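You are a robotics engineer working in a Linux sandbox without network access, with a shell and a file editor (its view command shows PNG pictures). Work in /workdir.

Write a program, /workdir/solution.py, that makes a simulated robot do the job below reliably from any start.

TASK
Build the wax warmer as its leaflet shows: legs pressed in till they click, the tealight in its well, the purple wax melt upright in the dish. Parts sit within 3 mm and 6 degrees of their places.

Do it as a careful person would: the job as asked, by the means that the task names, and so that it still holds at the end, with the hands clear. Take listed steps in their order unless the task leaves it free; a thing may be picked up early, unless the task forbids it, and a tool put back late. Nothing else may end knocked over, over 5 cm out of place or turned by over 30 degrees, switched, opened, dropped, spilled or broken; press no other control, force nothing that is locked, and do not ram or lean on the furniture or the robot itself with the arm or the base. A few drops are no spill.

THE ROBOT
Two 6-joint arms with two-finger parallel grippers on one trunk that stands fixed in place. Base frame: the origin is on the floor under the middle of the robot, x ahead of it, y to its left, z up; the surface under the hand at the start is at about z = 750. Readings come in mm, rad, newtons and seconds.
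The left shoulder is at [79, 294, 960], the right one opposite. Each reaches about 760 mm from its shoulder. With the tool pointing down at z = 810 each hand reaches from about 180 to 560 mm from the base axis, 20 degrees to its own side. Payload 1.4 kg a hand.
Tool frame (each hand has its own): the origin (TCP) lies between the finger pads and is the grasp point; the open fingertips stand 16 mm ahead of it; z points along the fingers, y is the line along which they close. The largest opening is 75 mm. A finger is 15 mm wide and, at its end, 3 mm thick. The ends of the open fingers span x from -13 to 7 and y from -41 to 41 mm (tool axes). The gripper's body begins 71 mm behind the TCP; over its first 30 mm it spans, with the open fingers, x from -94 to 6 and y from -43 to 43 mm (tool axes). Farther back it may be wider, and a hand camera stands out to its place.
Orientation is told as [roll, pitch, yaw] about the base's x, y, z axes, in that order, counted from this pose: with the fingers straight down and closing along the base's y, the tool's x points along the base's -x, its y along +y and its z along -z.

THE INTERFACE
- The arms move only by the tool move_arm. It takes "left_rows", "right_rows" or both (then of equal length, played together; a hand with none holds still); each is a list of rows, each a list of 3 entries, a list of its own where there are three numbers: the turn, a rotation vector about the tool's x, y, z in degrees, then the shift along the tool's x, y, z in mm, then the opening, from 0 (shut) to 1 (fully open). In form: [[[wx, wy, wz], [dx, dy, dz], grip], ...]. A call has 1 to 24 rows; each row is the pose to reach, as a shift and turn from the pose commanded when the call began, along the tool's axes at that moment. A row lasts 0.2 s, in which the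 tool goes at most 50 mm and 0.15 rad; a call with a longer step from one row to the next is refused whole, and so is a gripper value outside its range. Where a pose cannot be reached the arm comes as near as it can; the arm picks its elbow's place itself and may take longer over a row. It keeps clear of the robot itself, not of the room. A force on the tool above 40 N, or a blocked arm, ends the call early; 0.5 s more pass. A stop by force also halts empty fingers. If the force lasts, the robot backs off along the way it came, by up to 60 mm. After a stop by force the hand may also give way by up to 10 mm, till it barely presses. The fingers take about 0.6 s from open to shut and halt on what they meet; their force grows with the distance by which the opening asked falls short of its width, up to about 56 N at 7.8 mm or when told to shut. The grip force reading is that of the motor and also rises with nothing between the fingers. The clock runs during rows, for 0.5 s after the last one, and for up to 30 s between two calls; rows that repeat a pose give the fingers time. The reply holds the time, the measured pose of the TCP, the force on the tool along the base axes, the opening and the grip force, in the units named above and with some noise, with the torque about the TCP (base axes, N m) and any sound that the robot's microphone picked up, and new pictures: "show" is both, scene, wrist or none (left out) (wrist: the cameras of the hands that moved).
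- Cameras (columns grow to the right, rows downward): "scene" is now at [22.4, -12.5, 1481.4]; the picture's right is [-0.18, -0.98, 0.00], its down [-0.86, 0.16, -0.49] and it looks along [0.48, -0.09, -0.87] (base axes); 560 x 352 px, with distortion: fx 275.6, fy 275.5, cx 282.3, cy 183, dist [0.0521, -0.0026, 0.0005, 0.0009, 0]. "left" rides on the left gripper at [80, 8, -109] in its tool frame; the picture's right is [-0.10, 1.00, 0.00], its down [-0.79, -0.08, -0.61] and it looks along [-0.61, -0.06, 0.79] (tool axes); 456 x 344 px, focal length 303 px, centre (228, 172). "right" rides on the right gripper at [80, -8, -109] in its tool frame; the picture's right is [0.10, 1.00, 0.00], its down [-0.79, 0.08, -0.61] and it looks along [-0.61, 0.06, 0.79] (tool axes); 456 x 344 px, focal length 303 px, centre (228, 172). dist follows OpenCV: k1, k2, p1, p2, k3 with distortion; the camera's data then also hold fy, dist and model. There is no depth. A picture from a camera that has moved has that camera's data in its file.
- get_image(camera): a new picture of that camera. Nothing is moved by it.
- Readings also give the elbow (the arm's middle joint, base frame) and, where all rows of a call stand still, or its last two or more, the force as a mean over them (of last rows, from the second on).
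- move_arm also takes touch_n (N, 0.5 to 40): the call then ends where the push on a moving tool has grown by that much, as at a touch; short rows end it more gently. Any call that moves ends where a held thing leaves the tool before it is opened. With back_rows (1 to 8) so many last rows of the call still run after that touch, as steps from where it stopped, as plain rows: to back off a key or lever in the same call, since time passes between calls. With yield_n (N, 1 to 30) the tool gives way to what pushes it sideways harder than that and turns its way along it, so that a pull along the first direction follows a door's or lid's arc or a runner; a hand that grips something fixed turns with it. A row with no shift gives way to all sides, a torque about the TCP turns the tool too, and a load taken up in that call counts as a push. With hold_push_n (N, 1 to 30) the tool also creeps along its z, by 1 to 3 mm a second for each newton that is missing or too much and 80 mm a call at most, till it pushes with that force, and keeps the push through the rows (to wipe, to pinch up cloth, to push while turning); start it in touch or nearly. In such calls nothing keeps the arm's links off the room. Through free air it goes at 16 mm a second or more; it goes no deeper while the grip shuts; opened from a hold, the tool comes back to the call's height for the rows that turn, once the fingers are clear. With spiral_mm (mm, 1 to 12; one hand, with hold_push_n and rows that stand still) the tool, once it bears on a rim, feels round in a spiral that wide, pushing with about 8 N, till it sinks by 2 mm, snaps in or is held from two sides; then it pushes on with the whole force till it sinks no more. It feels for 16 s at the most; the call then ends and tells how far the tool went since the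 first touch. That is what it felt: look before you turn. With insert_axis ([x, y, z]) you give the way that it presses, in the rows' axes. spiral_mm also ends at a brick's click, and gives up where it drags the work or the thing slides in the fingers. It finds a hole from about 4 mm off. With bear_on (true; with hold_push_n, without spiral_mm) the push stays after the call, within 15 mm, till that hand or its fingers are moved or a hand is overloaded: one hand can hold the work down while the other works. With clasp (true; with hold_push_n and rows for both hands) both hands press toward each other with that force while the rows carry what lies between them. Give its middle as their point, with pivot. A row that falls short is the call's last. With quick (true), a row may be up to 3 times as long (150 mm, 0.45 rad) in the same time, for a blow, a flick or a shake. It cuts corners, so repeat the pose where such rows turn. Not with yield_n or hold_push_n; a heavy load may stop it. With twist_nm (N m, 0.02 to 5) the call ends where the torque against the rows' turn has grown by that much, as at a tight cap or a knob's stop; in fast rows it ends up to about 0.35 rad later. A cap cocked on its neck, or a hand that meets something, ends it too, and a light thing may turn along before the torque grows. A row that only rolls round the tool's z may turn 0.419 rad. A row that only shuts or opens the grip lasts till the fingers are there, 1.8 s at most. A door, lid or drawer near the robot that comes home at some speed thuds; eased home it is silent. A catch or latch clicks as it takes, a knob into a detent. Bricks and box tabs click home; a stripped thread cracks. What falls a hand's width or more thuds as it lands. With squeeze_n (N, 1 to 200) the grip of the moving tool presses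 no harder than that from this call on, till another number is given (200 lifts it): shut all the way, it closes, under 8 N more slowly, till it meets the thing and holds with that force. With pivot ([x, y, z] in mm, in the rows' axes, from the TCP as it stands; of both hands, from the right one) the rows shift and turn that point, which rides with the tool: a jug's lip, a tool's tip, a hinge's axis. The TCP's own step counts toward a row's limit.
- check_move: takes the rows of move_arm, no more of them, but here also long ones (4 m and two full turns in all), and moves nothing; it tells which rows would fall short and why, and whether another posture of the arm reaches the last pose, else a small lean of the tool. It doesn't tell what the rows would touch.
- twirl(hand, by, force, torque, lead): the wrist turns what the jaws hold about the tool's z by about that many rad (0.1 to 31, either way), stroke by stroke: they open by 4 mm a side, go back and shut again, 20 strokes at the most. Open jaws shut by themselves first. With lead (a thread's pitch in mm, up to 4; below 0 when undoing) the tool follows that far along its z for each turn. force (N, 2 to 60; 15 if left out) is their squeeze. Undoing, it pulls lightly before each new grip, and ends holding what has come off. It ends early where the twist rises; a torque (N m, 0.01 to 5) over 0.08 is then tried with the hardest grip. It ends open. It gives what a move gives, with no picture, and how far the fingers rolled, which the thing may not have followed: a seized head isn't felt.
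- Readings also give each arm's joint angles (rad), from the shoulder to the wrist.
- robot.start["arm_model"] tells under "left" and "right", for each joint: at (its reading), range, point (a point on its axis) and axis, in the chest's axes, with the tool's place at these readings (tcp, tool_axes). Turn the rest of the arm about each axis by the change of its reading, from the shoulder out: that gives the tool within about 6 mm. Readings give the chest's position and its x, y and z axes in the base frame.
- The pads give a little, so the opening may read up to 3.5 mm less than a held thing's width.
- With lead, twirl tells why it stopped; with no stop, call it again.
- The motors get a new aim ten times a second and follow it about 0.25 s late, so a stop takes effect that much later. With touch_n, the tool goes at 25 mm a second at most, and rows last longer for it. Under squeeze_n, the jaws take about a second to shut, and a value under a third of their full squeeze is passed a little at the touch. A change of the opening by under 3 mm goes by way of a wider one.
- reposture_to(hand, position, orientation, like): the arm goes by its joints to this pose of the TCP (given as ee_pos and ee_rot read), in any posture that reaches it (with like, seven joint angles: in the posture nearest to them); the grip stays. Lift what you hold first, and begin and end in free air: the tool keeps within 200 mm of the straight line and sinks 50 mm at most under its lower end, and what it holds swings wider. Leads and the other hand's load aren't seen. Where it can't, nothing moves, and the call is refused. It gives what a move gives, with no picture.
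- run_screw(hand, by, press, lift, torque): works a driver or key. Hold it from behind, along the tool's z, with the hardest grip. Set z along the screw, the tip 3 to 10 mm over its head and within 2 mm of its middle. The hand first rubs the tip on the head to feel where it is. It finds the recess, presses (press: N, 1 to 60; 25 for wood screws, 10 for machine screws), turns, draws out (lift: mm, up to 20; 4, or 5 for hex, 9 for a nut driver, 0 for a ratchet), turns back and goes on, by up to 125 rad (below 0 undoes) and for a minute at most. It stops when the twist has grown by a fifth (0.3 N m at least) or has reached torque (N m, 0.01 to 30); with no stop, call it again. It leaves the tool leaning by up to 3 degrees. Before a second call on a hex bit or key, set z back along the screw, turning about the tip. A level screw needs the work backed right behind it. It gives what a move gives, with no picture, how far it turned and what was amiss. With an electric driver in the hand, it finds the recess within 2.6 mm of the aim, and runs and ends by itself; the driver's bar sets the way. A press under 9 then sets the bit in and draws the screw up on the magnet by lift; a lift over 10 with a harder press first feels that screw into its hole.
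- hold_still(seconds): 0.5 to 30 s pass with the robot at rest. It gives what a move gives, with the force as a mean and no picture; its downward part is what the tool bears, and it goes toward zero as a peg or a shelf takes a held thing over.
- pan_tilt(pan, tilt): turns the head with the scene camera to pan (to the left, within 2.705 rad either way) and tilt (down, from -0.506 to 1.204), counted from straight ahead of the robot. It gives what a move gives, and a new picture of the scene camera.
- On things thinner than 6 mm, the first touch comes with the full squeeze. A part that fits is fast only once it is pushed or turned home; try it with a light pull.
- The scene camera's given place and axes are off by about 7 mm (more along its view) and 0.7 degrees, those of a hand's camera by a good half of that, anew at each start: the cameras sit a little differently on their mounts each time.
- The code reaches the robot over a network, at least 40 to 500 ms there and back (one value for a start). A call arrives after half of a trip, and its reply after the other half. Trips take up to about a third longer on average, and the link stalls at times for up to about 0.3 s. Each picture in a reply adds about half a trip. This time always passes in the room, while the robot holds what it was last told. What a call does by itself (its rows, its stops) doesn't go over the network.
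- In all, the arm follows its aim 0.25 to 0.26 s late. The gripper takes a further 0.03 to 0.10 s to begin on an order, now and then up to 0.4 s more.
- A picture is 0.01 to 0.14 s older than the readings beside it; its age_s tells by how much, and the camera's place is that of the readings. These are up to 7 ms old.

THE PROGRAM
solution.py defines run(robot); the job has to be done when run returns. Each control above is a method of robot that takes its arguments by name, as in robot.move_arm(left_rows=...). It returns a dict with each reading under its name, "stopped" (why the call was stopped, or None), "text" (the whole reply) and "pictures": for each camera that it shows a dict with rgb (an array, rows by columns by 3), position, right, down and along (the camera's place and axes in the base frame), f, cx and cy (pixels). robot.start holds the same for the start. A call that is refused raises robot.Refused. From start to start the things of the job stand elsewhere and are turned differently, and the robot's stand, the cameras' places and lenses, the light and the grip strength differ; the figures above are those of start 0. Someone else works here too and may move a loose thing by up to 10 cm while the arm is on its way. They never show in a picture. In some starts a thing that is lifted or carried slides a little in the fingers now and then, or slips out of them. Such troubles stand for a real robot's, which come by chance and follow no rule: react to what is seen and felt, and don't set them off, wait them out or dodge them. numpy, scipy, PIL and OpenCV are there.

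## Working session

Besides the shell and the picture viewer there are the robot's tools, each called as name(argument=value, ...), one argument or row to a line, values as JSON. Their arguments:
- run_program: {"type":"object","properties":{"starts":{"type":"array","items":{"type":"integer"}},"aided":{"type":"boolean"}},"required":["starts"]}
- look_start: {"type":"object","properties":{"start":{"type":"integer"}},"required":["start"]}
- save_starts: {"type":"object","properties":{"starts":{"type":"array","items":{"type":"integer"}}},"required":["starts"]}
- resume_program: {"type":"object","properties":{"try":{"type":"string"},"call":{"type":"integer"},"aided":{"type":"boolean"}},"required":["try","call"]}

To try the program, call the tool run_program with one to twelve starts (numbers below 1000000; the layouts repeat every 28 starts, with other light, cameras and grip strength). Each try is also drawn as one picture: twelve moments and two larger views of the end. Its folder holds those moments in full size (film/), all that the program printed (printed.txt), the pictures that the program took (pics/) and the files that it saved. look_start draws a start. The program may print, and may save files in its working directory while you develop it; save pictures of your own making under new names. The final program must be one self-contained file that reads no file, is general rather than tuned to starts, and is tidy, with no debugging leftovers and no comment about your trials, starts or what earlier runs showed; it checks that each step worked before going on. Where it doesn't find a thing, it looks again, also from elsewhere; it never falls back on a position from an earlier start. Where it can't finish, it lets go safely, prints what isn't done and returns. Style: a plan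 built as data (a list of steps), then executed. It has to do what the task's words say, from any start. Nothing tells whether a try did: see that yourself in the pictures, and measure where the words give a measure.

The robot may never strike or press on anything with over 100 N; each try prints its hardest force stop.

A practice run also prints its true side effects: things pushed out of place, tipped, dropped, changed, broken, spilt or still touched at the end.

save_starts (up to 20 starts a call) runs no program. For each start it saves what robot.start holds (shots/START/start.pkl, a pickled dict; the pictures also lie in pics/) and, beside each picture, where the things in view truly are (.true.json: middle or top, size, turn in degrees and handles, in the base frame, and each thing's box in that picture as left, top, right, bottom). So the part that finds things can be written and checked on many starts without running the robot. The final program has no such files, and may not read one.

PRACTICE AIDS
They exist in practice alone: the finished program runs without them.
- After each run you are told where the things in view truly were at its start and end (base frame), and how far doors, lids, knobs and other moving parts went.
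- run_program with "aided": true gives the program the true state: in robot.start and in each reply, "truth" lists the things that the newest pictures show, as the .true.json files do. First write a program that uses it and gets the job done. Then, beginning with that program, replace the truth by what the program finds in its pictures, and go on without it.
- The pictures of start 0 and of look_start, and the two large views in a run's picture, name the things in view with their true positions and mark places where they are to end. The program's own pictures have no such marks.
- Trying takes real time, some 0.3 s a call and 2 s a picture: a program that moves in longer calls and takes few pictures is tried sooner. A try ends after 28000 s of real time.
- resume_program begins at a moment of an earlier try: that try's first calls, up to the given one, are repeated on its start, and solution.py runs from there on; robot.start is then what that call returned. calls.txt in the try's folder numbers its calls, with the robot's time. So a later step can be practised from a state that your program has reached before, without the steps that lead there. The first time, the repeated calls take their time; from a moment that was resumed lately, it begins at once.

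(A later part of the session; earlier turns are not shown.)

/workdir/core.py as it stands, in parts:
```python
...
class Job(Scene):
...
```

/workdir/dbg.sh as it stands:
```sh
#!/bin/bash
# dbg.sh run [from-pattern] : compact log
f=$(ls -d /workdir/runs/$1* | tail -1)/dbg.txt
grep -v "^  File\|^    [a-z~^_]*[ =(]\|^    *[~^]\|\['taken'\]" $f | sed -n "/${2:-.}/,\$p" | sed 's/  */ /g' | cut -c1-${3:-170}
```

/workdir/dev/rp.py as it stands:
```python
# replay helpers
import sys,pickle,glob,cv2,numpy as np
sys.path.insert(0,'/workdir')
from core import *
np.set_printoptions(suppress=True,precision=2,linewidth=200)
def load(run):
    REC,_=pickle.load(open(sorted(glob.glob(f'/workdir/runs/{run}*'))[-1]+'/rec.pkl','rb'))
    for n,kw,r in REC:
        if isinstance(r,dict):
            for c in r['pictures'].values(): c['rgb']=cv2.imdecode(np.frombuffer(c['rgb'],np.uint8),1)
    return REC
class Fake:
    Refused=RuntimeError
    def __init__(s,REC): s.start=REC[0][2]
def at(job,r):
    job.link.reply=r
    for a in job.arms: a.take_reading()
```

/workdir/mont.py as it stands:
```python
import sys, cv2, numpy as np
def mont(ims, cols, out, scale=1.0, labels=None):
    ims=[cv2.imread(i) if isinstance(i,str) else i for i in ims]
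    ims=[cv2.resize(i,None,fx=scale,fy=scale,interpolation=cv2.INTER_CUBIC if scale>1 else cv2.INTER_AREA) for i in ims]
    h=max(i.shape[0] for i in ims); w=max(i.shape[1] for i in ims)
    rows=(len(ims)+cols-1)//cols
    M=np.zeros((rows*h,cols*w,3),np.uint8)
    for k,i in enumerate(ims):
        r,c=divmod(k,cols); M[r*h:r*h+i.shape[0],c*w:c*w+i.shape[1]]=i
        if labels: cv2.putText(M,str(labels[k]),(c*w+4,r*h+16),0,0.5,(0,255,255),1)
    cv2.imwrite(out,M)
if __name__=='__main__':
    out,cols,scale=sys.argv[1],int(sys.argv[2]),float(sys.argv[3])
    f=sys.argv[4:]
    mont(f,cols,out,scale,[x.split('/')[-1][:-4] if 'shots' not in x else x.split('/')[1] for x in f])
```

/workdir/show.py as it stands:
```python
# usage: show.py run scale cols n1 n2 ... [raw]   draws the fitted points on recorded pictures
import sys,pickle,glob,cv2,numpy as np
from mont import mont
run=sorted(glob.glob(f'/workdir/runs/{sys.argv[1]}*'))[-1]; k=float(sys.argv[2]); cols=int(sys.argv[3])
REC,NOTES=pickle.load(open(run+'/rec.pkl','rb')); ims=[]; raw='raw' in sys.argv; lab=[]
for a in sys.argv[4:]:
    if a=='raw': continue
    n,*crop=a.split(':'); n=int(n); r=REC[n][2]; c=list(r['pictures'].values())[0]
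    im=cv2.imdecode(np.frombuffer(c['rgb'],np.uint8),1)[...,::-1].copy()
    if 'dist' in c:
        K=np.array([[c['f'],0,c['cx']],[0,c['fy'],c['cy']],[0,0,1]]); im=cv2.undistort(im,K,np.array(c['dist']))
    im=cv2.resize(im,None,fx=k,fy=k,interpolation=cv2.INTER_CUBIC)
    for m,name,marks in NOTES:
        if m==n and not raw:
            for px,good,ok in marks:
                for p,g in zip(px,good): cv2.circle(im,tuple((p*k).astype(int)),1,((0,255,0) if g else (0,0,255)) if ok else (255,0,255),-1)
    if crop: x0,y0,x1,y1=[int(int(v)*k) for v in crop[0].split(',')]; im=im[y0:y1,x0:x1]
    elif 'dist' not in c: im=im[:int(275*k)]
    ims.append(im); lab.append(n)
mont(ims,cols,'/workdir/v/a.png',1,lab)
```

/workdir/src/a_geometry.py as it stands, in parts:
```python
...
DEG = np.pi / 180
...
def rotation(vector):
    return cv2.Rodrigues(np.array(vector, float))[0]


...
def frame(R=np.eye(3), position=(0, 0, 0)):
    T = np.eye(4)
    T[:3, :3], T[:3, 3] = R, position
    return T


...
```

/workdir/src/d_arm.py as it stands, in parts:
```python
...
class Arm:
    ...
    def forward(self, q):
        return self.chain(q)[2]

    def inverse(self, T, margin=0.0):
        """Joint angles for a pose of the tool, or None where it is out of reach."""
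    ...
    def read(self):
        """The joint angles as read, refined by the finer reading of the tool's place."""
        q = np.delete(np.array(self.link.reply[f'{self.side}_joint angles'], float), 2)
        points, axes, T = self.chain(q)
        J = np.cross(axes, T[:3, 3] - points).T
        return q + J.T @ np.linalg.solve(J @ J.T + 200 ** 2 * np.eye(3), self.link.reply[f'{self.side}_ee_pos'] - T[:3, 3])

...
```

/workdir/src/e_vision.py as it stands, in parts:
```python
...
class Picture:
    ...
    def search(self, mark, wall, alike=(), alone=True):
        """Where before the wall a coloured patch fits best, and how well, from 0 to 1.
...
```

run_program(
  starts=[6,7,10,11,12,13,15,17],
  aided=true,
)

```text
start 6: the program ran to its end; ended at 1129 s after 499 calls; force stops 0; side effects: none; picture: runs/024_start6/film.png
truly, at the start (base frame, mm): warmer base middle [432.0, -12.0, 761.0], turned 175.0 degrees; beeswax tealight middle [220.0, -301.0, 758.0], turned 103.0 degrees; dish ring middle [228.0, 161.0, 768.0], turned -59.0 degrees; warmer dish middle [224.0, -166.0, 763.0], turned -11.0 degrees; wax melt middle [365.0, 88.0, 762.0], turned 103.0 degrees; warmer leg middle [391.0, 255.0, 810.0], turned 88.0 degrees; warmer leg middle [390.0, 205.0, 810.0], turned 88.0 degrees; warmer leg middle [388.0, 155.0, 810.0], turned 88.0 degrees; leg block middle [390.0, 205.0, 761.0], turned -92.0 degrees; ring rest middle [228.0, 161.0, 757.0], turned -79.0 degrees; wax warmer leaflet middle [441.0, -306.0, 883.0], turned -88.0 degrees; wick pin middle [129.0, 571.0, 807.0], turned 90.0 degrees
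truly, at the end (base frame, mm): warmer base middle [432.0, -12.0, 761.0], turned 175.0 degrees; beeswax tealight middle [432.0, -13.0, 775.0], turned -71.0 degrees; dish ring middle [433.0, -12.0, 851.0], turned -64.0 degrees; warmer dish middle [432.0, -13.0, 854.0], turned 104.0 degrees; wax melt middle [432.0, -12.0, 858.0], turned 97.0 degrees; warmer leg middle [399.0, 11.0, 810.0], turned 55.0 degrees; warmer leg middle [429.0, -53.0, 810.0], turned -54.0 degrees; warmer leg middle [469.0, 5.0, 810.0], turned 45.0 degrees; pin block middle [130.0, 570.0, 767.0], turned -90.0 degrees; ball mould leaflet middle [338.0, 710.0, 883.0], turned -90.0 degrees; clamp ring middle [0.0, 585.0, 767.0], turned 90.0 degrees; mould tube middle [218.0, -777.0, 809.0], turned 90.0 degrees; mould tube middle [162.0, -777.0, 809.0], turned 90.0 degrees; wax warmer leaflet middle [441.0, -307.0, 883.0], turned -88.0 degrees; mould tube middle [218.0, -833.0, 809.0], turned 90.0 degrees; mould tube middle [162.0, -833.0, 809.0], turned 90.0 degrees

start 7: the program ran to its end; ended at 1396 s after 675 calls; force stops 0; side effects: none; picture: runs/024_start7/film.png
truly, at the start (base frame, mm): warmer base middle [526.0, -19.0, 761.0], turned -93.0 degrees; beeswax tealight middle [312.0, -48.0, 758.0], turned 132.0 degrees; dish ring middle [353.0, 177.0, 768.0], turned -47.0 degrees; warmer dish middle [298.0, -333.0, 763.0], turned 100.0 degrees; wax melt middle [406.0, -74.0, 762.0], turned 52.0 degrees; warmer leg middle [510.0, 201.0, 810.0], turned 107.0 degrees; warmer leg middle [525.0, 153.0, 810.0], turned 107.0 degrees; warmer leg middle [539.0, 105.0, 810.0], turned 107.0 degrees; ring rest middle [353.0, 177.0, 757.0], turned -67.0 degrees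; wax warmer leaflet middle [539.0, -331.0, 883.0], turned -87.0 degrees; leg block middle [525.0, 153.0, 761.0], turned -73.0 degrees; wick pin middle [229.0, 521.0, 807.0], turned 90.0 degrees; pin block middle [230.0, 520.0, 767.0], turned -90.0 degrees
truly, at the end (base frame, mm): warmer base middle [526.0, -18.0, 761.0], turned -93.0 degrees; beeswax tealight middle [526.0, -18.0, 775.0], turned 147.0 degrees; dish ring middle [526.0, -18.0, 851.0], turned -93.0 degrees; warmer dish middle [527.0, -17.0, 854.0], turned -135.0 degrees; wax melt middle [526.0, -19.0, 858.0], turned 67.0 degrees; warmer leg middle [504.0, -53.0, 810.0], turned 77.0 degrees; warmer leg middle [508.0, 18.0, 810.0], turned 95.0 degrees; wick pin middle [229.0, 521.0, 807.0], turned 90.0 degrees; pin block middle [230.0, 520.0, 767.0], turned -90.0 degrees; ball mould leaflet middle [438.0, 660.0, 883.0], turned -90.0 degrees; mould tube middle [262.0, -827.0, 809.0], turned 90.0 degrees; mould tube middle [318.0, -827.0, 809.0], turned 90.0 degrees; wax warmer leaflet middle [539.0, -331.0, 883.0], turned -87.0 degrees; mould tube middle [262.0, -883.0, 809.0], turned 90.0 degrees
the base is not where it was; trying again
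the base is not where it was; trying again

start 10: the program ran to its end; ended at 939 s after 449 calls; force stops 0; side effects: none; picture: runs/024_start10/film.png
truly, at the start (base frame, mm): warmer base middle [449.0, -93.0, 761.0], turned -67.0 degrees; beeswax tealight middle [329.0, -162.0, 758.0], turned -167.0 degrees; dish ring middle [331.0, 67.0, 768.0], turned -98.0 degrees; warmer dish middle [303.0, -416.0, 763.0], turned 125.0 degrees; wax melt middle [336.0, -296.0, 762.0], turned -115.0 degrees; warmer leg middle [581.0, 65.0, 810.0], turned 92.0 degrees; warmer leg middle [583.0, 15.0, 810.0], turned 92.0 degrees; warmer leg middle [585.0, -35.0, 810.0], turned 92.0 degrees; wick pin middle [229.0, 471.0, 807.0], turned 90.0 degrees; pin block middle [230.0, 470.0, 767.0], turned -90.0 degrees; ball mould leaflet middle [439.0, 610.0, 883.0], turned -90.0 degrees; wax warmer leaflet middle [473.0, -400.0, 883.0], turned -90.0 degrees; ring rest middle [331.0, 67.0, 757.0], turned -118.0 degrees; leg block middle [583.0, 15.0, 761.0], turned -88.0 degrees
truly, at the end (base frame, mm): warmer base middle [449.0, -92.0, 761.0], turned -67.0 degrees; beeswax tealight middle [449.0, -93.0, 775.0], turned -154.0 degrees; dish ring middle [450.0, -92.0, 851.0], turned -67.0 degrees; warmer dish middle [451.0, -93.0, 854.0], turned -172.0 degrees; wax melt middle [449.0, -93.0, 858.0], turned -101.0 degrees; warmer leg middle [444.0, -133.0, 810.0], turned 46.0 degrees; warmer leg middle [487.0, -77.0, 810.0], turned 62.0 degrees; warmer leg middle [417.0, -68.0, 810.0], turned 123.0 degrees; wick pin middle [229.0, 471.0, 807.0], turned 90.0 degrees; pin block middle [230.0, 470.0, 767.0], turned -90.0 degrees; ball mould leaflet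 middle [439.0, 610.0, 883.0], turned -90.0 degrees; wax warmer leaflet middle [473.0, -400.0, 883.0], turned -90.0 degrees; mould tube middle [262.0, -877.0, 809.0], turned 90.0 degrees; mould tube middle [318.0, -877.0, 809.0], turned 90.0 degrees
the right arm has no free way; trying again
the right arm has no free way; trying again
the right arm has no free way; trying again
the right arm has no free way; trying again

start 11: the program ran to its end; ended at 1066 s after 441 calls; force stops 0; side effects: none; picture: runs/024_start11/film.png
truly, at the start (base frame, mm): warmer base middle [537.0, -201.0, 761.0], turned 104.0 degrees; beeswax tealight middle [384.0, -180.0, 758.0], turned -19.0 degrees; dish ring middle [464.0, 23.0, 768.0], turned -50.0 degrees; warmer dish middle [382.0, -494.0, 763.0], turned -63.0 degrees; wax melt middle [361.0, -55.0, 762.0], turned 87.0 degrees; warmer leg middle [645.0, 10.0, 810.0], turned 92.0 degrees; warmer leg middle [647.0, -40.0, 810.0], turned 92.0 degrees; warmer leg middle [649.0, -90.0, 810.0], turned 92.0 degrees; ring rest middle [464.0, 23.0, 757.0], turned -70.0 degrees; wick pin middle [279.0, 371.0, 807.0], turned 90.0 degrees; pin block middle [280.0, 370.0, 767.0], turned -90.0 degrees; wax warmer leaflet middle [570.0, -500.0, 883.0], turned -87.0 degrees; leg block middle [647.0, -40.0, 761.0], turned -88.0 degrees
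truly, at the end (base frame, mm): warmer base middle [538.0, -201.0, 761.0], turned 104.0 degrees; beeswax tealight middle [537.0, -201.0, 775.0], turned -26.0 degrees; dish ring middle [539.0, -201.0, 851.0], turned -136.0 degrees; warmer dish middle [539.0, -200.0, 854.0], turned -19.0 degrees; wax melt middle [534.0, -201.0, 858.0], turned 59.0 degrees; warmer leg middle [566.0, -230.0, 810.0], turned 53.0 degrees; warmer leg middle [549.0, -161.0, 810.0], turned 105.0 degrees; warmer leg middle [498.0, -210.0, 810.0], turned 95.0 degrees; wick pin middle [279.0, 371.0, 807.0], turned 90.0 degrees; pin block middle [280.0, 370.0, 767.0], turned -90.0 degrees; ball mould leaflet middle [489.0, 510.0, 883.0], turned -90.0 degrees; wax warmer leaflet middle [570.0, -500.0, 883.0], turned -87.0 degrees
no hand can bring the melt to its place; trying again
no hand can bring the melt to its place; trying again
no hand can bring the melt to its place; trying again
no hand can bring the melt to its place; trying again
no hand can bring the melt to its place; trying again
no hand can bring the melt to its place; trying again
giving up: no hand can bring the melt to its place
not done: melt in the dish

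start 12: the program ran to its end; ended at 1517 s after 714 calls; force stops 0; side effects: none; picture: runs/024_start12/film.png
truly, at the start (base frame, mm): warmer base middle [528.0, -138.0, 761.0], turned 2.0 degrees; beeswax tealight middle [471.0, -378.0, 758.0], turned 144.0 degrees; dish ring middle [511.0, 92.0, 768.0], turned -97.0 degrees; warmer dish middle [464.0, -286.0, 763.0], turned 39.0 degrees; wax melt middle [393.0, -409.0, 762.0], turned -122.0 degrees; warmer leg middle [689.0, 28.0, 810.0], turned 71.0 degrees; warmer leg middle [673.0, -19.0, 810.0], turned 71.0 degrees; warmer leg middle [656.0, -66.0, 810.0], turned 71.0 degrees; wick pin middle [329.0, 421.0, 807.0], turned 90.0 degrees; pin block middle [330.0, 420.0, 767.0], turned -90.0 degrees; clamp ring middle [200.0, 435.0, 767.0], turned 90.0 degrees; ball mould leaflet middle [539.0, 560.0, 883.0], turned -90.0 degrees; seal rest middle [290.0, 710.0, 761.0], turned 90.0 degrees; wax warmer leaflet middle [637.0, -431.0, 883.0], turned -89.0 degrees; ring rest middle [511.0, 92.0, 757.0], turned -117.0 degrees
truly, at the end (base frame, mm): warmer base middle [528.0, -138.0, 761.0], turned 3.0 degrees; beeswax tealight middle [528.0, -139.0, 775.0], turned 178.0 degrees; dish ring middle [529.0, -139.0, 851.0], turned -118.0 degrees; warmer dish middle [529.0, -139.0, 854.0], turned 38.0 degrees; wax melt middle [531.0, -139.0, 858.0], turned -90.0 degrees; warmer leg middle [494.0, -160.0, 810.0], turned 42.0 degrees; warmer leg middle [527.0, -97.0, 810.0], turned 76.0 degrees; warmer leg middle [565.0, -157.0, 810.0], turned 57.0 degrees; wick pin middle [329.0, 421.0, 807.0], turned 90.0 degrees; upper mould half middle [170.0, 550.0, 774.0], turned 90.0 degrees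; clamp ring middle [200.0, 435.0, 767.0], turned 90.0 degrees; lower mould half middle [190.0, 670.0, 770.0], turned 90.0 degrees; pin block middle [330.0, 420.0, 767.0], turned -90.0 degrees; mould seal middle [290.0, 710.0, 770.0], turned 90.0 degrees; seal rest middle [290.0, 710.0, 761.0], turned 90.0 degrees; ball mould leaflet middle [539.0, 560.0, 883.0], turned -90.0 degrees
the dish does not sit in its place; trying again
no hand can bring the melt to its place; trying again
no hand can bring the melt to its place; trying again
no hand can bring the melt to its place; trying again
no hand can bring the melt to its place; trying again
no hand can bring the melt to its place; trying again
no hand can bring the melt to its place; trying again
giving up: no hand can bring the melt to its place
not done: melt in the dish

start 13: the program ran to its end; ended at 1171 s after 493 calls; force stops 0; side effects: none; picture: runs/024_start13/film.png
truly, at the start (base frame, mm): warmer base middle [484.0, -36.0, 761.0], turned 152.0 degrees; beeswax tealight middle [323.0, -177.0, 758.0], turned -27.0 degrees; dish ring middle [274.0, 146.0, 768.0], turned -83.0 degrees; warmer dish middle [233.0, -32.0, 763.0], turned 150.0 degrees; wax melt middle [377.0, 30.0, 762.0], turned 5.0 degrees; warmer leg middle [433.0, 198.0, 810.0], turned 92.0 degrees; warmer leg middle [435.0, 148.0, 810.0], turned 92.0 degrees; warmer leg middle [437.0, 98.0, 810.0], turned 92.0 degrees; ring rest middle [274.0, 146.0, 757.0], turned -103.0 degrees; leg block middle [435.0, 148.0, 761.0], turned -88.0 degrees; wax warmer leaflet middle [494.0, -360.0, 883.0], turned -90.0 degrees; pin block middle [180.0, 520.0, 767.0], turned -90.0 degrees
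truly, at the end (base frame, mm): warmer base middle [484.0, -36.0, 761.0], turned 152.0 degrees; beeswax tealight middle [484.0, -35.0, 775.0], turned -7.0 degrees; dish ring middle [485.0, -36.0, 851.0], turned -88.0 degrees; warmer dish middle [485.0, -36.0, 854.0], turned 34.0 degrees; wax melt middle [350.0, 63.0, 762.0], turned 79.0 degrees; warmer leg middle [462.0, -1.0, 810.0], turned 72.0 degrees; warmer leg middle [465.0, -72.0, 810.0], turned 32.0 degrees; warmer leg middle [525.0, -34.0, 810.0], turned 41.0 degrees; wick pin middle [179.0, 521.0, 807.0], turned 90.0 degrees; pin block middle [180.0, 520.0, 767.0], turned -90.0 degrees; ball mould leaflet middle [389.0, 660.0, 883.0], turned -90.0 degrees; clamp ring middle [50.0, 535.0, 767.0], turned 90.0 degrees; upper mould half middle [20.0, 650.0, 774.0], turned 90.0 degrees; mould tube middle [212.0, -827.0, 809.0], turned 90.0 degrees; mould tube middle [268.0, -827.0, 809.0], turned 90.0 degrees; wax warmer leaflet middle [494.0, -360.0, 883.0], turned -90.0 degrees
the right arm was out of reach; trying again
the left arm was stopped in row 8 (left hand): the held thing left the tool; the commanded pose is now the measured one; trying again
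no hand can bring the melt to its place; trying again
no hand can bring the melt to its place; trying again
no hand can bring the melt to its place; trying again
no hand can bring the melt to its place; trying again
no hand can bring the melt to its place; trying again
giving up: no hand can bring the melt to its place
not done: melt in the dish

start 15: the program ran to its end; ended at 994 s after 483 calls; force stops 0; side effects: none; picture: runs/024_start15/film.png
truly, at the start (base frame, mm): warmer base middle [353.0, -87.0, 761.0], turned -58.0 degrees; beeswax tealight middle [291.0, -241.0, 758.0], turned 13.0 degrees; dish ring middle [421.0, 199.0, 768.0], turned -91.0 degrees; warmer dish middle [376.0, -218.0, 763.0], turned -87.0 degrees; wax melt middle [310.0, -342.0, 762.0], turned -56.0 degrees; warmer leg middle [583.0, 191.0, 810.0], turned 85.0 degrees; warmer leg middle [578.0, 141.0, 810.0], turned 85.0 degrees; warmer leg middle [574.0, 92.0, 810.0], turned 85.0 degrees; wick pin middle [229.0, 521.0, 807.0], turned 90.0 degrees; pin block middle [230.0, 520.0, 767.0], turned -90.0 degrees; ball mould leaflet middle [439.0, 660.0, 883.0], turned -90.0 degrees; wax warmer leaflet middle [544.0, -360.0, 883.0], turned -90.0 degrees; ring rest middle [421.0, 199.0, 757.0], turned -111.0 degrees
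truly, at the end (base frame, mm): warmer base middle [353.0, -87.0, 761.0], turned -59.0 degrees; beeswax tealight middle [353.0, -88.0, 775.0], turned -4.0 degrees; dish ring middle [353.0, -87.0, 851.0], turned -179.0 degrees; warmer dish middle [354.0, -88.0, 854.0], turned -64.0 degrees; wax melt middle [352.0, -87.0, 858.0], turned 18.0 degrees; warmer leg middle [317.0, -67.0, 810.0], turned 31.0 degrees; warmer leg middle [388.0, -66.0, 810.0], turned 22.0 degrees; wick pin middle [229.0, 521.0, 807.0], turned 90.0 degrees; pin block middle [230.0, 520.0, 767.0], turned -90.0 degrees; ball mould leaflet middle [439.0, 660.0, 883.0], turned -90.0 degrees; mould tube middle [262.0, -827.0, 809.0], turned 90.0 degrees; mould tube middle [318.0, -827.0, 809.0], turned 90.0 degrees; mould tube middle [262.0, -883.0, 809.0], turned 90.0 degrees

start 17: the program ran to its end; ended at 1194 s after 523 calls; force stops 0; side effects: none; picture: runs/024_start17/film.png
truly, at the start (base frame, mm): warmer base middle [497.0, -85.0, 761.0], turned 170.0 degrees; beeswax tealight middle [273.0, -203.0, 758.0], turned -155.0 degrees; dish ring middle [309.0, 57.0, 768.0], turned -84.0 degrees; warmer dish middle [272.0, -129.0, 763.0], turned -100.0 degrees; wax melt middle [535.0, 31.0, 762.0], turned -158.0 degrees; warmer leg middle [434.0, 148.0, 810.0], turned 85.0 degrees; warmer leg middle [429.0, 98.0, 810.0], turned 85.0 degrees; warmer leg middle [425.0, 48.0, 810.0], turned 85.0 degrees; ring rest middle [309.0, 57.0, 757.0], turned -104.0 degrees; leg block middle [429.0, 98.0, 761.0], turned -95.0 degrees; wax warmer leaflet middle [466.0, -389.0, 883.0], turned -99.0 degrees; pin block middle [180.0, 470.0, 767.0], turned -90.0 degrees
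truly, at the end (base frame, mm): warmer base middle [497.0, -85.0, 761.0], turned 170.0 degrees; beeswax tealight middle [497.0, -84.0, 775.0], turned -124.0 degrees; dish ring middle [498.0, -86.0, 851.0], turned -69.0 degrees; warmer dish middle [499.0, -86.0, 854.0], turned -84.0 degrees; wax melt middle [497.0, -84.0, 858.0], turned -144.0 degrees; warmer leg middle [466.0, -59.0, 810.0], turned 69.0 degrees; warmer leg middle [490.0, -126.0, 810.0], turned -36.0 degrees; warmer leg middle [536.0, -71.0, 810.0], turned 30.0 degrees; wick pin middle [179.0, 471.0, 807.0], turned 90.0 degrees; pin block middle [180.0, 470.0, 767.0], turned -90.0 degrees; ball mould leaflet middle [388.0, 610.0, 883.0], turned -90.0 degrees; wax warmer leaflet middle [466.0, -389.0, 883.0], turned -99.0 degrees; mould tube middle [212.0, -877.0, 809.0], turned 90.0 degrees; mould tube middle [268.0, -877.0, 809.0], turned 90.0 degrees
the left arm was stopped in row 13 (left hand): the arm was blocked; the commanded pose is now the measured one; trying again
the right arm was stopped in row 7 (right hand): the held thing left the tool; the commanded pose is now the measured one; trying again
```

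```bash
cd /workdir && ./dbg.sh 024_start11 "GRASP melt" 150 | sed -n '1p;17,62p'; python3 - <<'E'
import sys; sys.path.insert(0,'/workdir/dev')
from rp import *
REC=load('024_start11')
for i,(n,kw,r) in enumerate(REC):
    if n=='get_image' and i>395 and i<432: print(i,[ (t['name'][-4:],t['centre'],t['tilt']) for t in r['truth'] if t['name'] in('warmer dish','wax melt')])
E
```

```text
GRASP melt in the dish right pitch 25 h 32 head 40 q [ 0.6 0.5 2.1 0.1 1.5 -0. ] to [ 546.3 -210.8 846.1] cpu 204
 pic #393 r melt(64 87 d1.2)
 = off [ 1.6 2.7 44.5] tilt 2.2 in hand [ 8.6 -0.6 30.9] -27.4
 #394 r n3 p [ 533.5 -202.8 902.1] F [1 0 0] w 28.0 
 #395 l n2 p [ 177.4 524.2 1051.7] F [ 0 0 -1] w 74.7 
 #396 l n24 p [ 501.4 52.1 1124. ] F [-2 0 -2] w 74.7 
 #397 l n12 p [461.2 -48.1 968. ] F [-1 0 -1] w 74.7 
 pic #399 r melt(66 88 d1.1)
 pic #400 l base(44 91 d1.2) melt(22 100 d2.0)
 = off [-1. -0.8 28. ] tilt 0.5 in hand [ 9.7 -0.6 29.3] -27.4
 #401 r n3 p [ 532.8 -203.4 887.4] F [ 1 -1 0] w 28.0 
 #402 r n4 p [ 535.7 -199.5 878.6] F [-1 0 1] w 28.0 
 #403 r n6 p [ 533.4 -201.1 878.8] F [-2 0 0] w 28.0 
 #404 r n6 p [ 535.8 -202.3 881.7] F [0 1 1] w 28.0 
 #405 r n5 p [ 535.5 -202.1 881.5] F [0 0 1] w 28.0 
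 pic #407 r base(11 100 d0.5) melt(58 73 d2.3)
 pic #408 l base(44 91 d0.2) melt(13 80 d1.8)
 = off [ 2.8 -0.6 7. ] tilt 4.1 in hand [ 8.5 -0.8 30.7] -23.5
 #409 r n5 p [ 534.5 -200.2 880.4] F [ 0 0 -1] w 28.0 
 #410 r n6 p [ 533.3 -201.8 880.5] F [0 0 1] w 28.0 
 #411 r n6 p [ 535.1 -200.6 881.5] F [1 0 0] w 28.0 
 #412 r n6 p [ 534.4 -201.4 881.8] F [-2 0 0] w 28.0 
 pic #414 r base(13 100 d0.5) melt(58 76 d2.9)
 pic #415 l base(46 87 d0.2) melt(10 0 d2.9)
 = off [2. 1.4 4.8] tilt 1.9 in hand [ 6.8 -0.3 33.1] -23.3
 #416 r n6 p [ 532.1 -201.6 882.9] F [-3 0 -1] w 28.0 
 pic #418 r base(14 100 d0.3) melt(56 72 d0.1)
 pic #419 l base(46 87 d0.1) melt(10 0 d0.1)
 = off [-0.5 0.1 6.1] tilt 0.4 in hand [ 6.8 -0.3 33.1] -23.3
 #420 r n4 p [ 532.3 -202.2 877.4] F [2 1 1] w 28.0 
 #421 r n1 p [ 532. -202.1 876.9] F [ 0 0 -1] w 28.0 
 #422 r n1 p [ 532. -202.1 876.9] F [0 0 0] w 28.0 
 pic #424 r base(19 100 d0.1) melt(44 86 d0.1)
 pic #425 l base(46 89 d0.3) melt(8 0 d0.1)
 = off [-0.3 -0.5 -0.2] tilt 0.2 in hand [ 6.7 -0.4 33. ] -23.1
release cpu 217
 #426 r n2 p [ 532.2 -202.2 875.9] F [0 0 1] w 34.9 
 #427 r n6 p [ 532.5 -203.2 892.5] F [ 1 -1 0] w 34.9 
 #428 r n2 p [ 533. -203. 910.1] F [ 0 0 -1] w 34.9 
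 pic #430 r melt(55 79 d3.6)
 pic #431 l melt(26 94 d3.6)
 = off [-3.7 -1.2 -0.9] tilt 1.3
 #432 l n11 p [ 258.9 148.9 1056.6] F [0 0 1] w 74.7 
 #433 l n21 p [ 175.5 521. 1052.6] F [ 0 -1 -1] w 74.7 
 #434 r n10 p [ 310.7 -247.8 1054.6] F [0 0 1] w 34.9 
 #435 r n15 p [ 195.2 -519.1 1049.6] F [ 0 0 -1] w 34.9 lag [ 14 9 -28 17 20 8]
MISHAP no hand can bring the melt to its place
399 [('dish', [539.0, -200.0, 854.0], 0), ('melt', [537.0, -200.0, 887.0], 4)]
400 [('dish', [539.0, -200.0, 854.0], 0), ('melt', [537.0, -200.0, 887.0], 4)]
407 [('dish', [539.0, -200.0, 854.0], 0), ('melt', [539.0, -200.0, 867.0], 3)]
408 [('dish', [539.0, -200.0, 854.0], 0), ('melt', [539.0, -200.0, 867.0], 3)]
414 [('dish', [539.0, -200.0, 854.0], 0), ('melt', [537.0, -199.0, 866.0], 1)]
415 [('dish', [539.0, -200.0, 854.0], 0), ('melt', [537.0, -199.0, 866.0], 1)]
418 [('dish', [539.0, -200.0, 854.0], 0), ('melt', [534.0, -200.0, 867.0], 2)]
419 [('dish', [539.0, -200.0, 854.0], 0), ('melt', [534.0, -200.0, 867.0], 2)]
424 [('dish', [539.0, -200.0, 854.0], 0), ('melt', [534.0, -201.0, 861.0], 2)]
425 [('dish', [539.0, -200.0, 854.0], 0), ('melt', [534.0, -201.0, 861.0], 2)]
430 [('dish', [539.0, -200.0, 854.0], 0), ('melt', [534.0, -201.0, 858.0], 0)]
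431 [('dish', [539.0, -200.0, 854.0], 0), ('melt', [534.0, -201.0, 858.0], 0)]
```

```bash
cd /workdir && python3 show.py 024_start11 3.2 3 399:165,70,295,200 407:165,70,295,200 414:165,70,295,200 400:170,60,300,190 415:170,60,300,190 430:165,0,295,130
```

```text
(no output)
```

View /workdir/v/a.png

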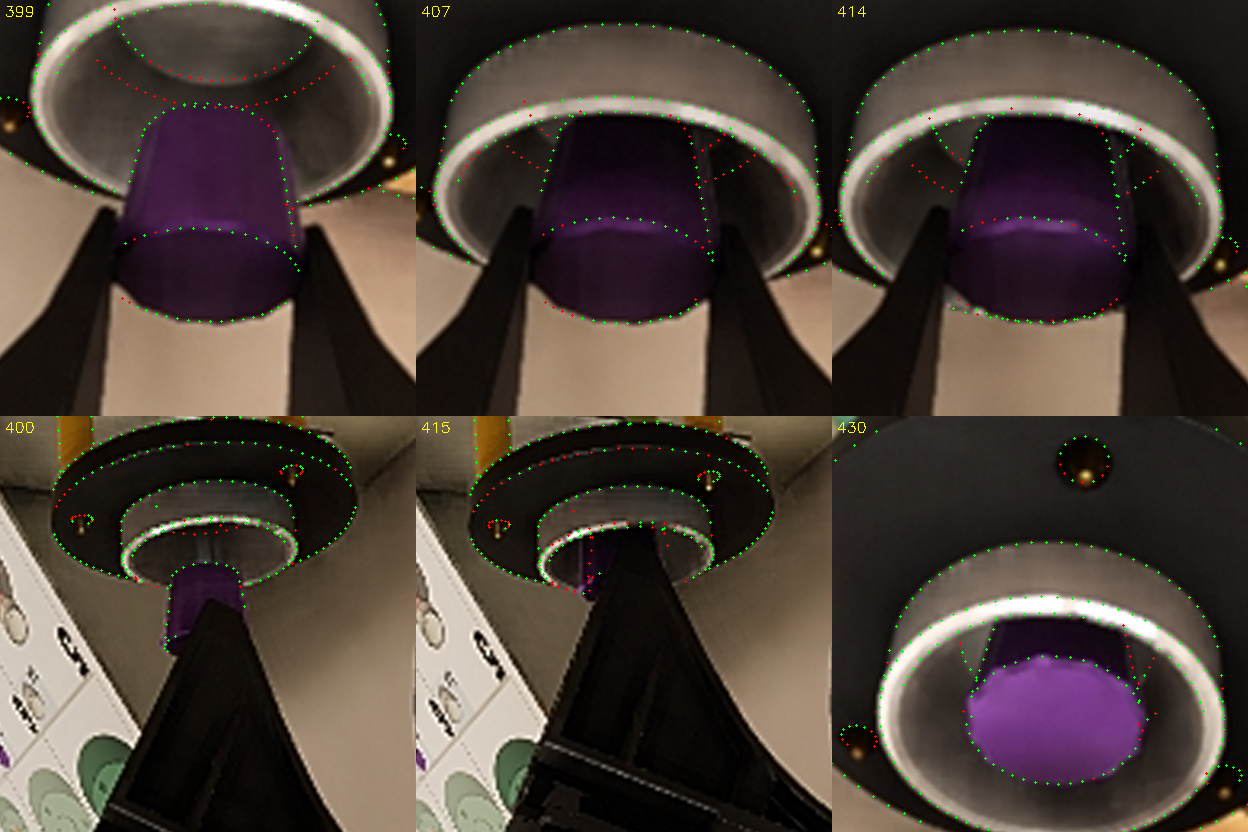

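```bash
cd /workdir && ./dbg.sh 024_start13 "GRASP melt" 150 | grep -v "^ #" | sed -n '1,22p' ; ./dbg.sh 024_start13 . 260 | grep -B6 "MISHAP.*out of reach"; ./dbg.sh 024_start12 "GRASP dish" 150 | grep -v "^ #\|^ pic" | head -70
```

```text
GRASP melt in the dish left pitch 25 h 32 head -40 q [ 0.7 0.5 2. 0.2 1.6 -0. ] to [486.9 -24.4 845.9] cpu 258
pick cpu 258
 pic #445 l melt(42 96 d0.5)
 pic #448 l melt(54 84 d0.2)
 pic #452 l melt(58 88 d0.9)
 pic #455 l melt(64 79 d0.5)
place cpu 263
MISHAP the left arm was stopped in row 8 (left hand): the held thing left the tool; the commanded pose is now the measured one
back_off cpu 263
survey cpu 263
 pic #462 s base(19 100 d0.0) leg b(15 93 d0.1)
find cpu 264
 pic #463 s [purple 0.98]
identify at [487.6 -24.5 846.3] -117
 pic #470 r base(19 100 d1.2) leg b(29 100 d0.6) ring(142 94 d0.4) dish(152 99 d0.3) teali(28 92 d0.0) leg(24 92 d0.0) leg(15 87 d0.0) melt!(58 0 d0.0
 pic #471 l base(55 96 d0.8) ring(131 76 d0.3) dish(87 95 d0.3) teali(19 100 d0.0) leg(9 78 d0.0) leg(19 100 d0.0) leg(30 73 d0.1) melt!(37 0 d0.0)
 WEIGH melt merit 0.0 middle [432.4 4.6 911.2] tilt 0 dir 153 on None cpu 271
identify at [346. 70. 765.] 0
 pic #483 l base(80 92 d0.4) leg b(17 100 d0.3) teali(20 100 d0.1) leg(14 93 d0.1) leg(29 100 d0.0) leg(34 79 d0.0) melt(27 100 d164.4)
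 pic #484 r base(56 85 d1.9) leg b(29 100 d0.3) ring(69 91 d0.4) dish!(57 55 d0.0) teali(32 85 d0.1) leg(21 95 d0.2) leg(23 96 d0.1) leg(33 97 d0.1) m
 WEIGH melt merit 6.1 middle [348.4 71. 762.3] tilt 180 dir 122 on None cpu 281
MISHAP no hand can bring the melt to its place
 #299 r n4 p [252.2 159.8 801.4] F [ 0 -1 1] w 47.5 
 #300 r n6 p [247.9 165.3 803.7] F [-1 -1 0] w 47.5 
 #301 r n5 p [247.9 164.1 801.7] F [ 0 -1 0] w 47.5 
 #302 r n5 p [248.1 162.7 799.8] F [ 0 -1 1] w 47.5 
 pic #304 r ring(208 84 d1.0)
 #305 r n4 p [248.1 162.7 800.1] F [-1 0 0] w 47.5 ["right hand out of reach, approached as far as the arm can: row 1 (row 1: the arm would meet the robot's body; short by 3.0 mm and 0.0 rad)"]
MISHAP the right arm was out of reach
GRASP dish in the ring right pitch 25 h 34 head 0 q [0.1 0.5 2. 0.2 1.6 0.1] to [ 529.1 -128.4 840.8] cpu 145
pick cpu 145
place cpu 151
 = off [-0.4 0.5 52.5] tilt 0.1 in hand [11. 0.1 32.2] -24.9
 = off [-0.9 0.5 34. ] tilt 0.2 in hand [11.1 0.1 31.9] -25.0
 = off [-1.5 -0.8 14.3] tilt 0.3 in hand [11.2 0.1 31.9] -25.0
 = off [ 2.2 0.8 20.8] tilt 0.2 in hand [11.2 0.1 31.8] -25.0
 = off [ 0.3 -0.1 16.5] tilt 0.2 in hand [11.1 0.1 32. ] -24.9
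 = off [1.8 0.1 0.2] tilt 0.2 in hand [11.3 0.1 31.7] -25.3
release cpu 162
 = off [2. 0.2 0.4] tilt 0.7
GRASP dish in the ring right pitch 25 h 34 head 24 q [ 0.3 0.7 1.3 0.7 1.5 -0.1] to [ 529.1 -128.4 841.4] cpu 169
pick cpu 169
 = off [1.9 0.1 0.4] tilt 0.5
 = off [1.9 0.1 0.4] tilt 0.5
 = off [2. 0.1 0.4] tilt 0.6
 = off [1.9 0.2 0.4] tilt 0.6
place cpu 172
 = off [ 0.6 0.3 55.6] tilt 0.6 in hand [11.1 -0.2 33.8] -25.3
 = off [-0.4 0.8 35.6] tilt 0.3 in hand [11.2 -0.2 33.8] -25.4
 = off [ 0. 0.5 17.2] tilt 0.1 in hand [11.2 -0.1 33.8] -25.5
 = off [ 0.7 -0.6 0.3] tilt 0.1 in hand [11.5 -0.1 33.4] -25.7
release cpu 179
 = off [ 1.2 -0.4 0.4] tilt 0.9
GRASP dish in the ring right pitch 25 h 34 head 44 q [ 0.3 0.7 1.3 0.7 1.4 -0.4] to [ 529. -128.7 841.5] cpu 186
pick cpu 186
 = off [ 1.1 -0.4 0.5] tilt 0.8
 = off [ 1.1 -0.4 0.4] tilt 0.8
 = off [ 1.1 -0.3 0.5] tilt 1.0
 = off [ 1. -0.4 0.2] tilt 0.3
place cpu 192
 = off [ 0.8 1.6 55.7] tilt 0.3 in hand [ 9.1 -0.1 31.8] -26.0
 = off [-0.7 1.1 37.7] tilt 0.4 in hand [ 9.2 -0.1 31.8] -26.0
 = off [-1.7 0.2 14.5] tilt 0.4 in hand [ 9.2 -0. 31.8] -26.1
 = off [ 1.4 0.2 19.4] tilt 0.3 in hand [ 9.3 0. 31.7] -26.1
 = off [-0.5 -0.1 17.9] tilt 0.1 in hand [ 9.3 0. 31.7] -26.1
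 = off [ 0.7 -1.4 0.2] tilt 0.1 in hand [ 9.4 0. 31.5] -26.3
release cpu 203
 = off [ 1.1 -1.2 0.4] tilt 0.6
GRASP dish in the ring right pitch 25 h 34 head -26 q [0.4 0.8 1.2 0.9 1.9 0.8] to [ 529. -128.6 841.5] cpu 211
pick cpu 211
 = off [ 1. -1.4 0.5] tilt 0.4
 = off [ 0.9 -1.5 0.5] tilt 0.4
 = off [ 0.9 -1.4 0.5] tilt 0.4
 = off [ 0.8 -1.5 0.5] tilt 0.3
place cpu 216
 = off [ 0.9 -0.7 51.8] tilt 0.6 in hand [ 9.5 -0. 30.6] -24.9
 = off [-0.9 -1.9 34.6] tilt 0.8 in hand [ 9.6 -0. 30.5] -25.5
 = off [ 0. 0.6 17.9] tilt 0.2 in hand [ 9.6 -0. 30.6] -25.7
 = off [1.7 0. 0.3] tilt 0.2 in hand [ 9.6 -0.1 30.6] -25.7
release cpu 225
 = off [2.1 0.2 0.4] tilt 0.7
GRASP dish in the ring right pitch 25 h 34 head 84 q [ 0.3 0.9 1. 1.1 1.2 -1.1] to [ 528.8 -128.7 841.5] cpu 231
pick cpu 231
 = off [1.7 0.2 0.6] tilt 0.6
 = off [1.7 0.2 0.5] tilt 0.5
 = off [1.7 0.2 0.6] tilt 0.6
 = off [1.7 0.3 0.6] tilt 0.6
place cpu 235
 = off [-1.1 0.4 51.5] tilt 1.0 in hand [11. 0.1 33.5] -25.7
 = off [-0.8 0.1 35.2] tilt 0.1 in hand [11.1 0.1 33.4] -25.7
 = off [-0.8 -1.2 15.6] tilt 0.4 in hand [11. 0.1 33.5] -25.7
 = off [-0.6 -0. 17.5] tilt 0.4 in hand [11. 0.1 33.6] -25.8
 = off [ 1.8 -0.7 0.2] tilt 0.3 in hand [11.2 0.1 33.4] -25.8
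release cpu 247
 = off [ 2.2 -0.4 0.3] tilt 1.0
MISHAP the dish does not sit in its place
back_off cpu 249
survey cpu 249
GRASP dish in the ring right pitch 25 h 34 head 24 q [ 0.3 0.7 1.4 0.7 1.5 -0.1] to [ 528.9 -128.5 841.5] cpu 258
```

```bash
cd /workdir && cat > dev/slips.py <<'E'
import sys,glob,pickle,re
for d in sorted(glob.glob('/workdir/runs/0*')):
    if int(d.split('/')[-1][:3])<int(sys.argv[1]): continue
    try: REC,_=pickle.load(open(d+'/rec.pkl','rb'))
    except Exception: continue
    shut=None; ev=[]; picks=0
    for i,(n,kw,r) in enumerate(REC):
        if not isinstance(r,dict): continue
        if kw and 'squeeze_n' in kw: shut=(i,r['time_s'],kw['squeeze_n']); picks+=1
        if 'held thing left' in r.get('text',''):
            s='left' if 'left_rows' in kw else 'right'
            name={14:'tealight',200:'leg',40:'ring',18:'dish',12:'melt'}.get(shut[2],shut[2])
            key={'tealight':'beeswax tealight','leg':'warmer leg','ring':'dish ring','dish':'warmer dish','melt':'wax melt'}.get(name)
            after=[t for nn,k,rr in REC[i+1:i+14] if isinstance(rr,dict) and nn=='get_image' for t in rr.get('truth',[]) if t['name']==key][:1]
            ev.append(f"{name} +{i-shut[0]}calls {r['time_s']-shut[1]:.0f}s z{r[s+'_ee_pos'][2]:.0f} at {r[s+'_ee_pos'][:2]} -> {[(t['centre'],t['tilt']) for t in after]}")
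    for e in ev: print(d.split('/')[-1],picks,e)
E
python3 dev/slips.py 11
```

```text
017_start0 4 tealight +2calls 4s z842 at [469.9, 3.8] -> [([376.0, -13.0, 758.0], 0)]
018_start0 1 tealight +6calls 8s z1055 at [186.4, 527.2] -> [([543.0, 9.0, 775.0], 0)]
020_start2 8 melt +2calls 5s z969 at [416.9, -136.8] -> [([391.0, -143.0, 762.0], 0)]
020_start4 5 ring +2calls 5s z1018 at [467.5, 18.2] -> [([434.0, 111.0, 768.0], 17)]
021_start4 9 tealight +1calls 2s z810 at [294.4, -180.3] -> [([298.0, -178.0, 758.0], 0)]
021_start4 9 dish +1calls 3s z816 at [318.3, -91.4] -> [([308.0, -94.0, 763.0], 0)]
022_start3 9 ring +2calls 4s z924 at [411.1, 47.9] -> [([413.0, 79.0, 763.0], 11)]
022_start3 9 ring +2calls 6s z928 at [495.4, -57.6] -> [([436.0, -40.0, 767.0], 15)]
024_start13 7 melt +2calls 4s z933 at [425.6, -10.3] -> [([350.0, 63.0, 762.0], 180)]
024_start17 9 dish +2calls 7s z894 at [325.6, -114.9] -> [([281.0, -135.0, 763.0], 0)]
```

```bash
cd /workdir && python3 - <<'E'
import glob,re,numpy as np
for d in sorted(glob.glob('runs/02[0-9]*')):
    try: L=open(d+'/dbg.txt').read().split('\n')
    except: continue
    cur=None; out=[]
    for l in L:
        m=re.match(r'GRASP (\w+ \w+).* pitch (-?\d+) h (\d+)',l)
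        if m: cur=[m[1],int(m[2]),int(m[3]),[]]; out.append(cur)
        m=re.search(r'in hand \[\s*(\S+)\s+(\S+)\s+(\S+?)\s*\] (\S+)',l)
        if m and cur:
            x,z,a=float(m[1]),float(m[3]),-np.radians(float(m[4]))
            cur[3].append((round(x*np.sin(a)+z*np.cos(a)-cur[2]),round(np.degrees(a)-cur[1])))
    for name,p,h,v in out:
        if v and (max(abs(a) for a,b in v)>4 or max(abs(b) for a,b in v)>4): print(d[5:],name,p,h,v[:6])
E
```

```text
021_start4 first leg 35 61 [(16, -5), (14, -6), (13, -5)]
021_start5 melt in 35 31 [(-5, -2), (-4, -2), (-5, -2), (-5, -2), (-5, -2)]
022_start3 third leg 50 59 [(16, -5), (16, -3), (16, -3), (16, -3), (15, -3)]
022_start8 dish in 25 32 [(3, -5), (3, -5), (3, -5), (2, -6)]
022_start9 tealight in 25 24 [(-1, 0), (-1, 0), (-1, 0), (8, 0), (7, 0)]
022_start9 first leg 35 77 [(-5, -1), (-5, -1), (-5, -1), (-5, -1), (-5, -1)]
022_start9 dish in 25 32 [(-4, 0), (-5, 0), (-5, 0), (-4, 0), (-4, 0), (-5, 0)]
024_start10 first leg 35 77 [(-6, -1), (-7, -1), (-7, -1)]
024_start10 melt in 25 32 [(0, 0), (0, 0), (0, 0), (2, -7), (1, -6), (1, -7)]
024_start11 ring on 25 18 [(-5, 0), (-5, -1), (-5, 0), (-5, 0)]
024_start12 melt in 25 32 [(-1, 0), (-1, 0), (-1, 0), (-1, -6), (-1, 0), (-1, -1)]
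024_start17 ring on 35 18 [(5, 0), (5, 0), (5, 0), (5, 0), (5, 0)]
024_start17 melt in 35 32 [(-2, 1), (-2, 1), (1, -7), (0, -7), (-1, -4), (-1, -5)]
024_start7 melt in 30 32 [(-5, 2), (-5, 2), (-5, 2), (-3, -2)]
```

```bash
cd /workdir && ./dbg.sh 024_start12 "GRASP dish" 150 | grep -v "^ pic" | grep -B5 -A0 "off.* 0\.[0-9]\] tilt.*in hand" | head -32; cat > /tmp/d.py <<'E'
import sys; sys.path.insert(0,'/workdir/dev')
from rp import *
np.set_printoptions(precision=1)
REC=load(sys.argv[1]); job=Job(Fake(REC)); side=sys.argv[2]; arm=job.arms[side=='right']
a,b=int(sys.argv[3]),int(sys.argv[4])
# reconstruct commands
at(job,REC[0][2]); cmd=arm.reading.copy()
for i,(n,kw,r) in enumerate(REC[:b+1]):
    if n=='move_arm' and side+'_rows' in kw and isinstance(r,dict):
        w,d,g=kw[side+'_rows'][-1]; prev=cmd; cmd=arm.inverse(arm.forward(cmd)@frame(rotation(np.array(w)*DEG),d)); q0=arm.reading; at(job,r)
        if r['stopped'] or cmd is None: cmd=arm.reading.copy()
        if i>=a: print(i,'dcmd',1000*(cmd-prev),'dq',1000*(arm.reading-q0),'lag',1000*(cmd-arm.reading),'lagxyz',(arm.forward(cmd)-arm.forward(arm.reading))[:3,3])
E
```

```text
 #357 r n5 p [ 528. -141.2 888.4] F [-2 0 0] w 56.4 
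 = off [ 0.3 -0.1 16.5] tilt 0.2 in hand [11.1 0.1 32. ] -24.9
 #361 r n8 p [ 529.2 -141.2 872.3] F [0 0 0] w 56.4 
 #362 r n1 p [ 529.1 -141.4 872.3] F [0 0 3] w 56.4 
 #363 r n1 p [ 528.6 -139.4 872.6] F [2 0 0] w 56.4 
 = off [1.8 0.1 0.2] tilt 0.2 in hand [11.3 0.1 31.7] -25.3
--
 #405 r n6 p [ 527. -141.8 891.3] F [1 0 0] w 56.4 
 = off [ 0. 0.5 17.2] tilt 0.1 in hand [11.2 -0.1 33.8] -25.5
 #409 r n9 p [ 527.6 -142. 873.7] F [-1 0 1] w 56.4 
 #410 r n1 p [ 527.8 -142.7 873.8] F [0 0 3] w 56.4 
 #411 r n1 p [ 527.8 -142.1 874. ] F [1 0 2] w 56.4 
 = off [ 0.7 -0.6 0.3] tilt 0.1 in hand [11.5 -0.1 33.4] -25.7
--
 #469 r n6 p [ 525.4 -142.7 888.6] F [-2 -1 -1] w 56.5 
 = off [-0.5 -0.1 17.9] tilt 0.1 in hand [ 9.3 0. 31.7] -26.1
 #473 r n9 p [ 526.5 -144.1 871.3] F [0 0 1] w 56.5 
 #474 r n1 p [ 526.2 -143.7 871.2] F [1 0 2] w 56.5 
 #475 r n1 p [ 526.5 -143.5 871.4] F [-1 0 0] w 56.5 
 = off [ 0.7 -1.4 0.2] tilt 0.1 in hand [ 9.4 0. 31.5] -26.3
--
 #518 r n4 p [ 526.2 -142.4 888. ] F [ 0 -1 1] w 55.8 
 = off [ 0. 0.6 17.9] tilt 0.2 in hand [ 9.6 -0. 30.6] -25.7
 #522 r n9 p [ 527.2 -142.8 870.9] F [1 0 0] w 55.8 
 #523 r n1 p [ 527. -142.5 870.5] F [0 0 2] w 55.8 
 #524 r n1 p [ 528.1 -142.4 871. ] F [1 1 1] w 55.8 
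 = off [1.7 0. 0.3] tilt 0.2 in hand [ 9.6 -0.1 30.6] -25.7
--
 #578 r n6 p [ 525.8 -141.9 891.2] F [2 1 0] w 55.4 
 = off [-0.6 -0. 17.5] tilt 0.4 in hand [11. 0.1 33.6] -25.8
 #582 r n9 p [ 527.2 -143. 873.4] F [0 0 2] w 55.4 
 #583 r n1 p [ 527. -143.1 873.2] F [0 1 4] w 55.4 
```

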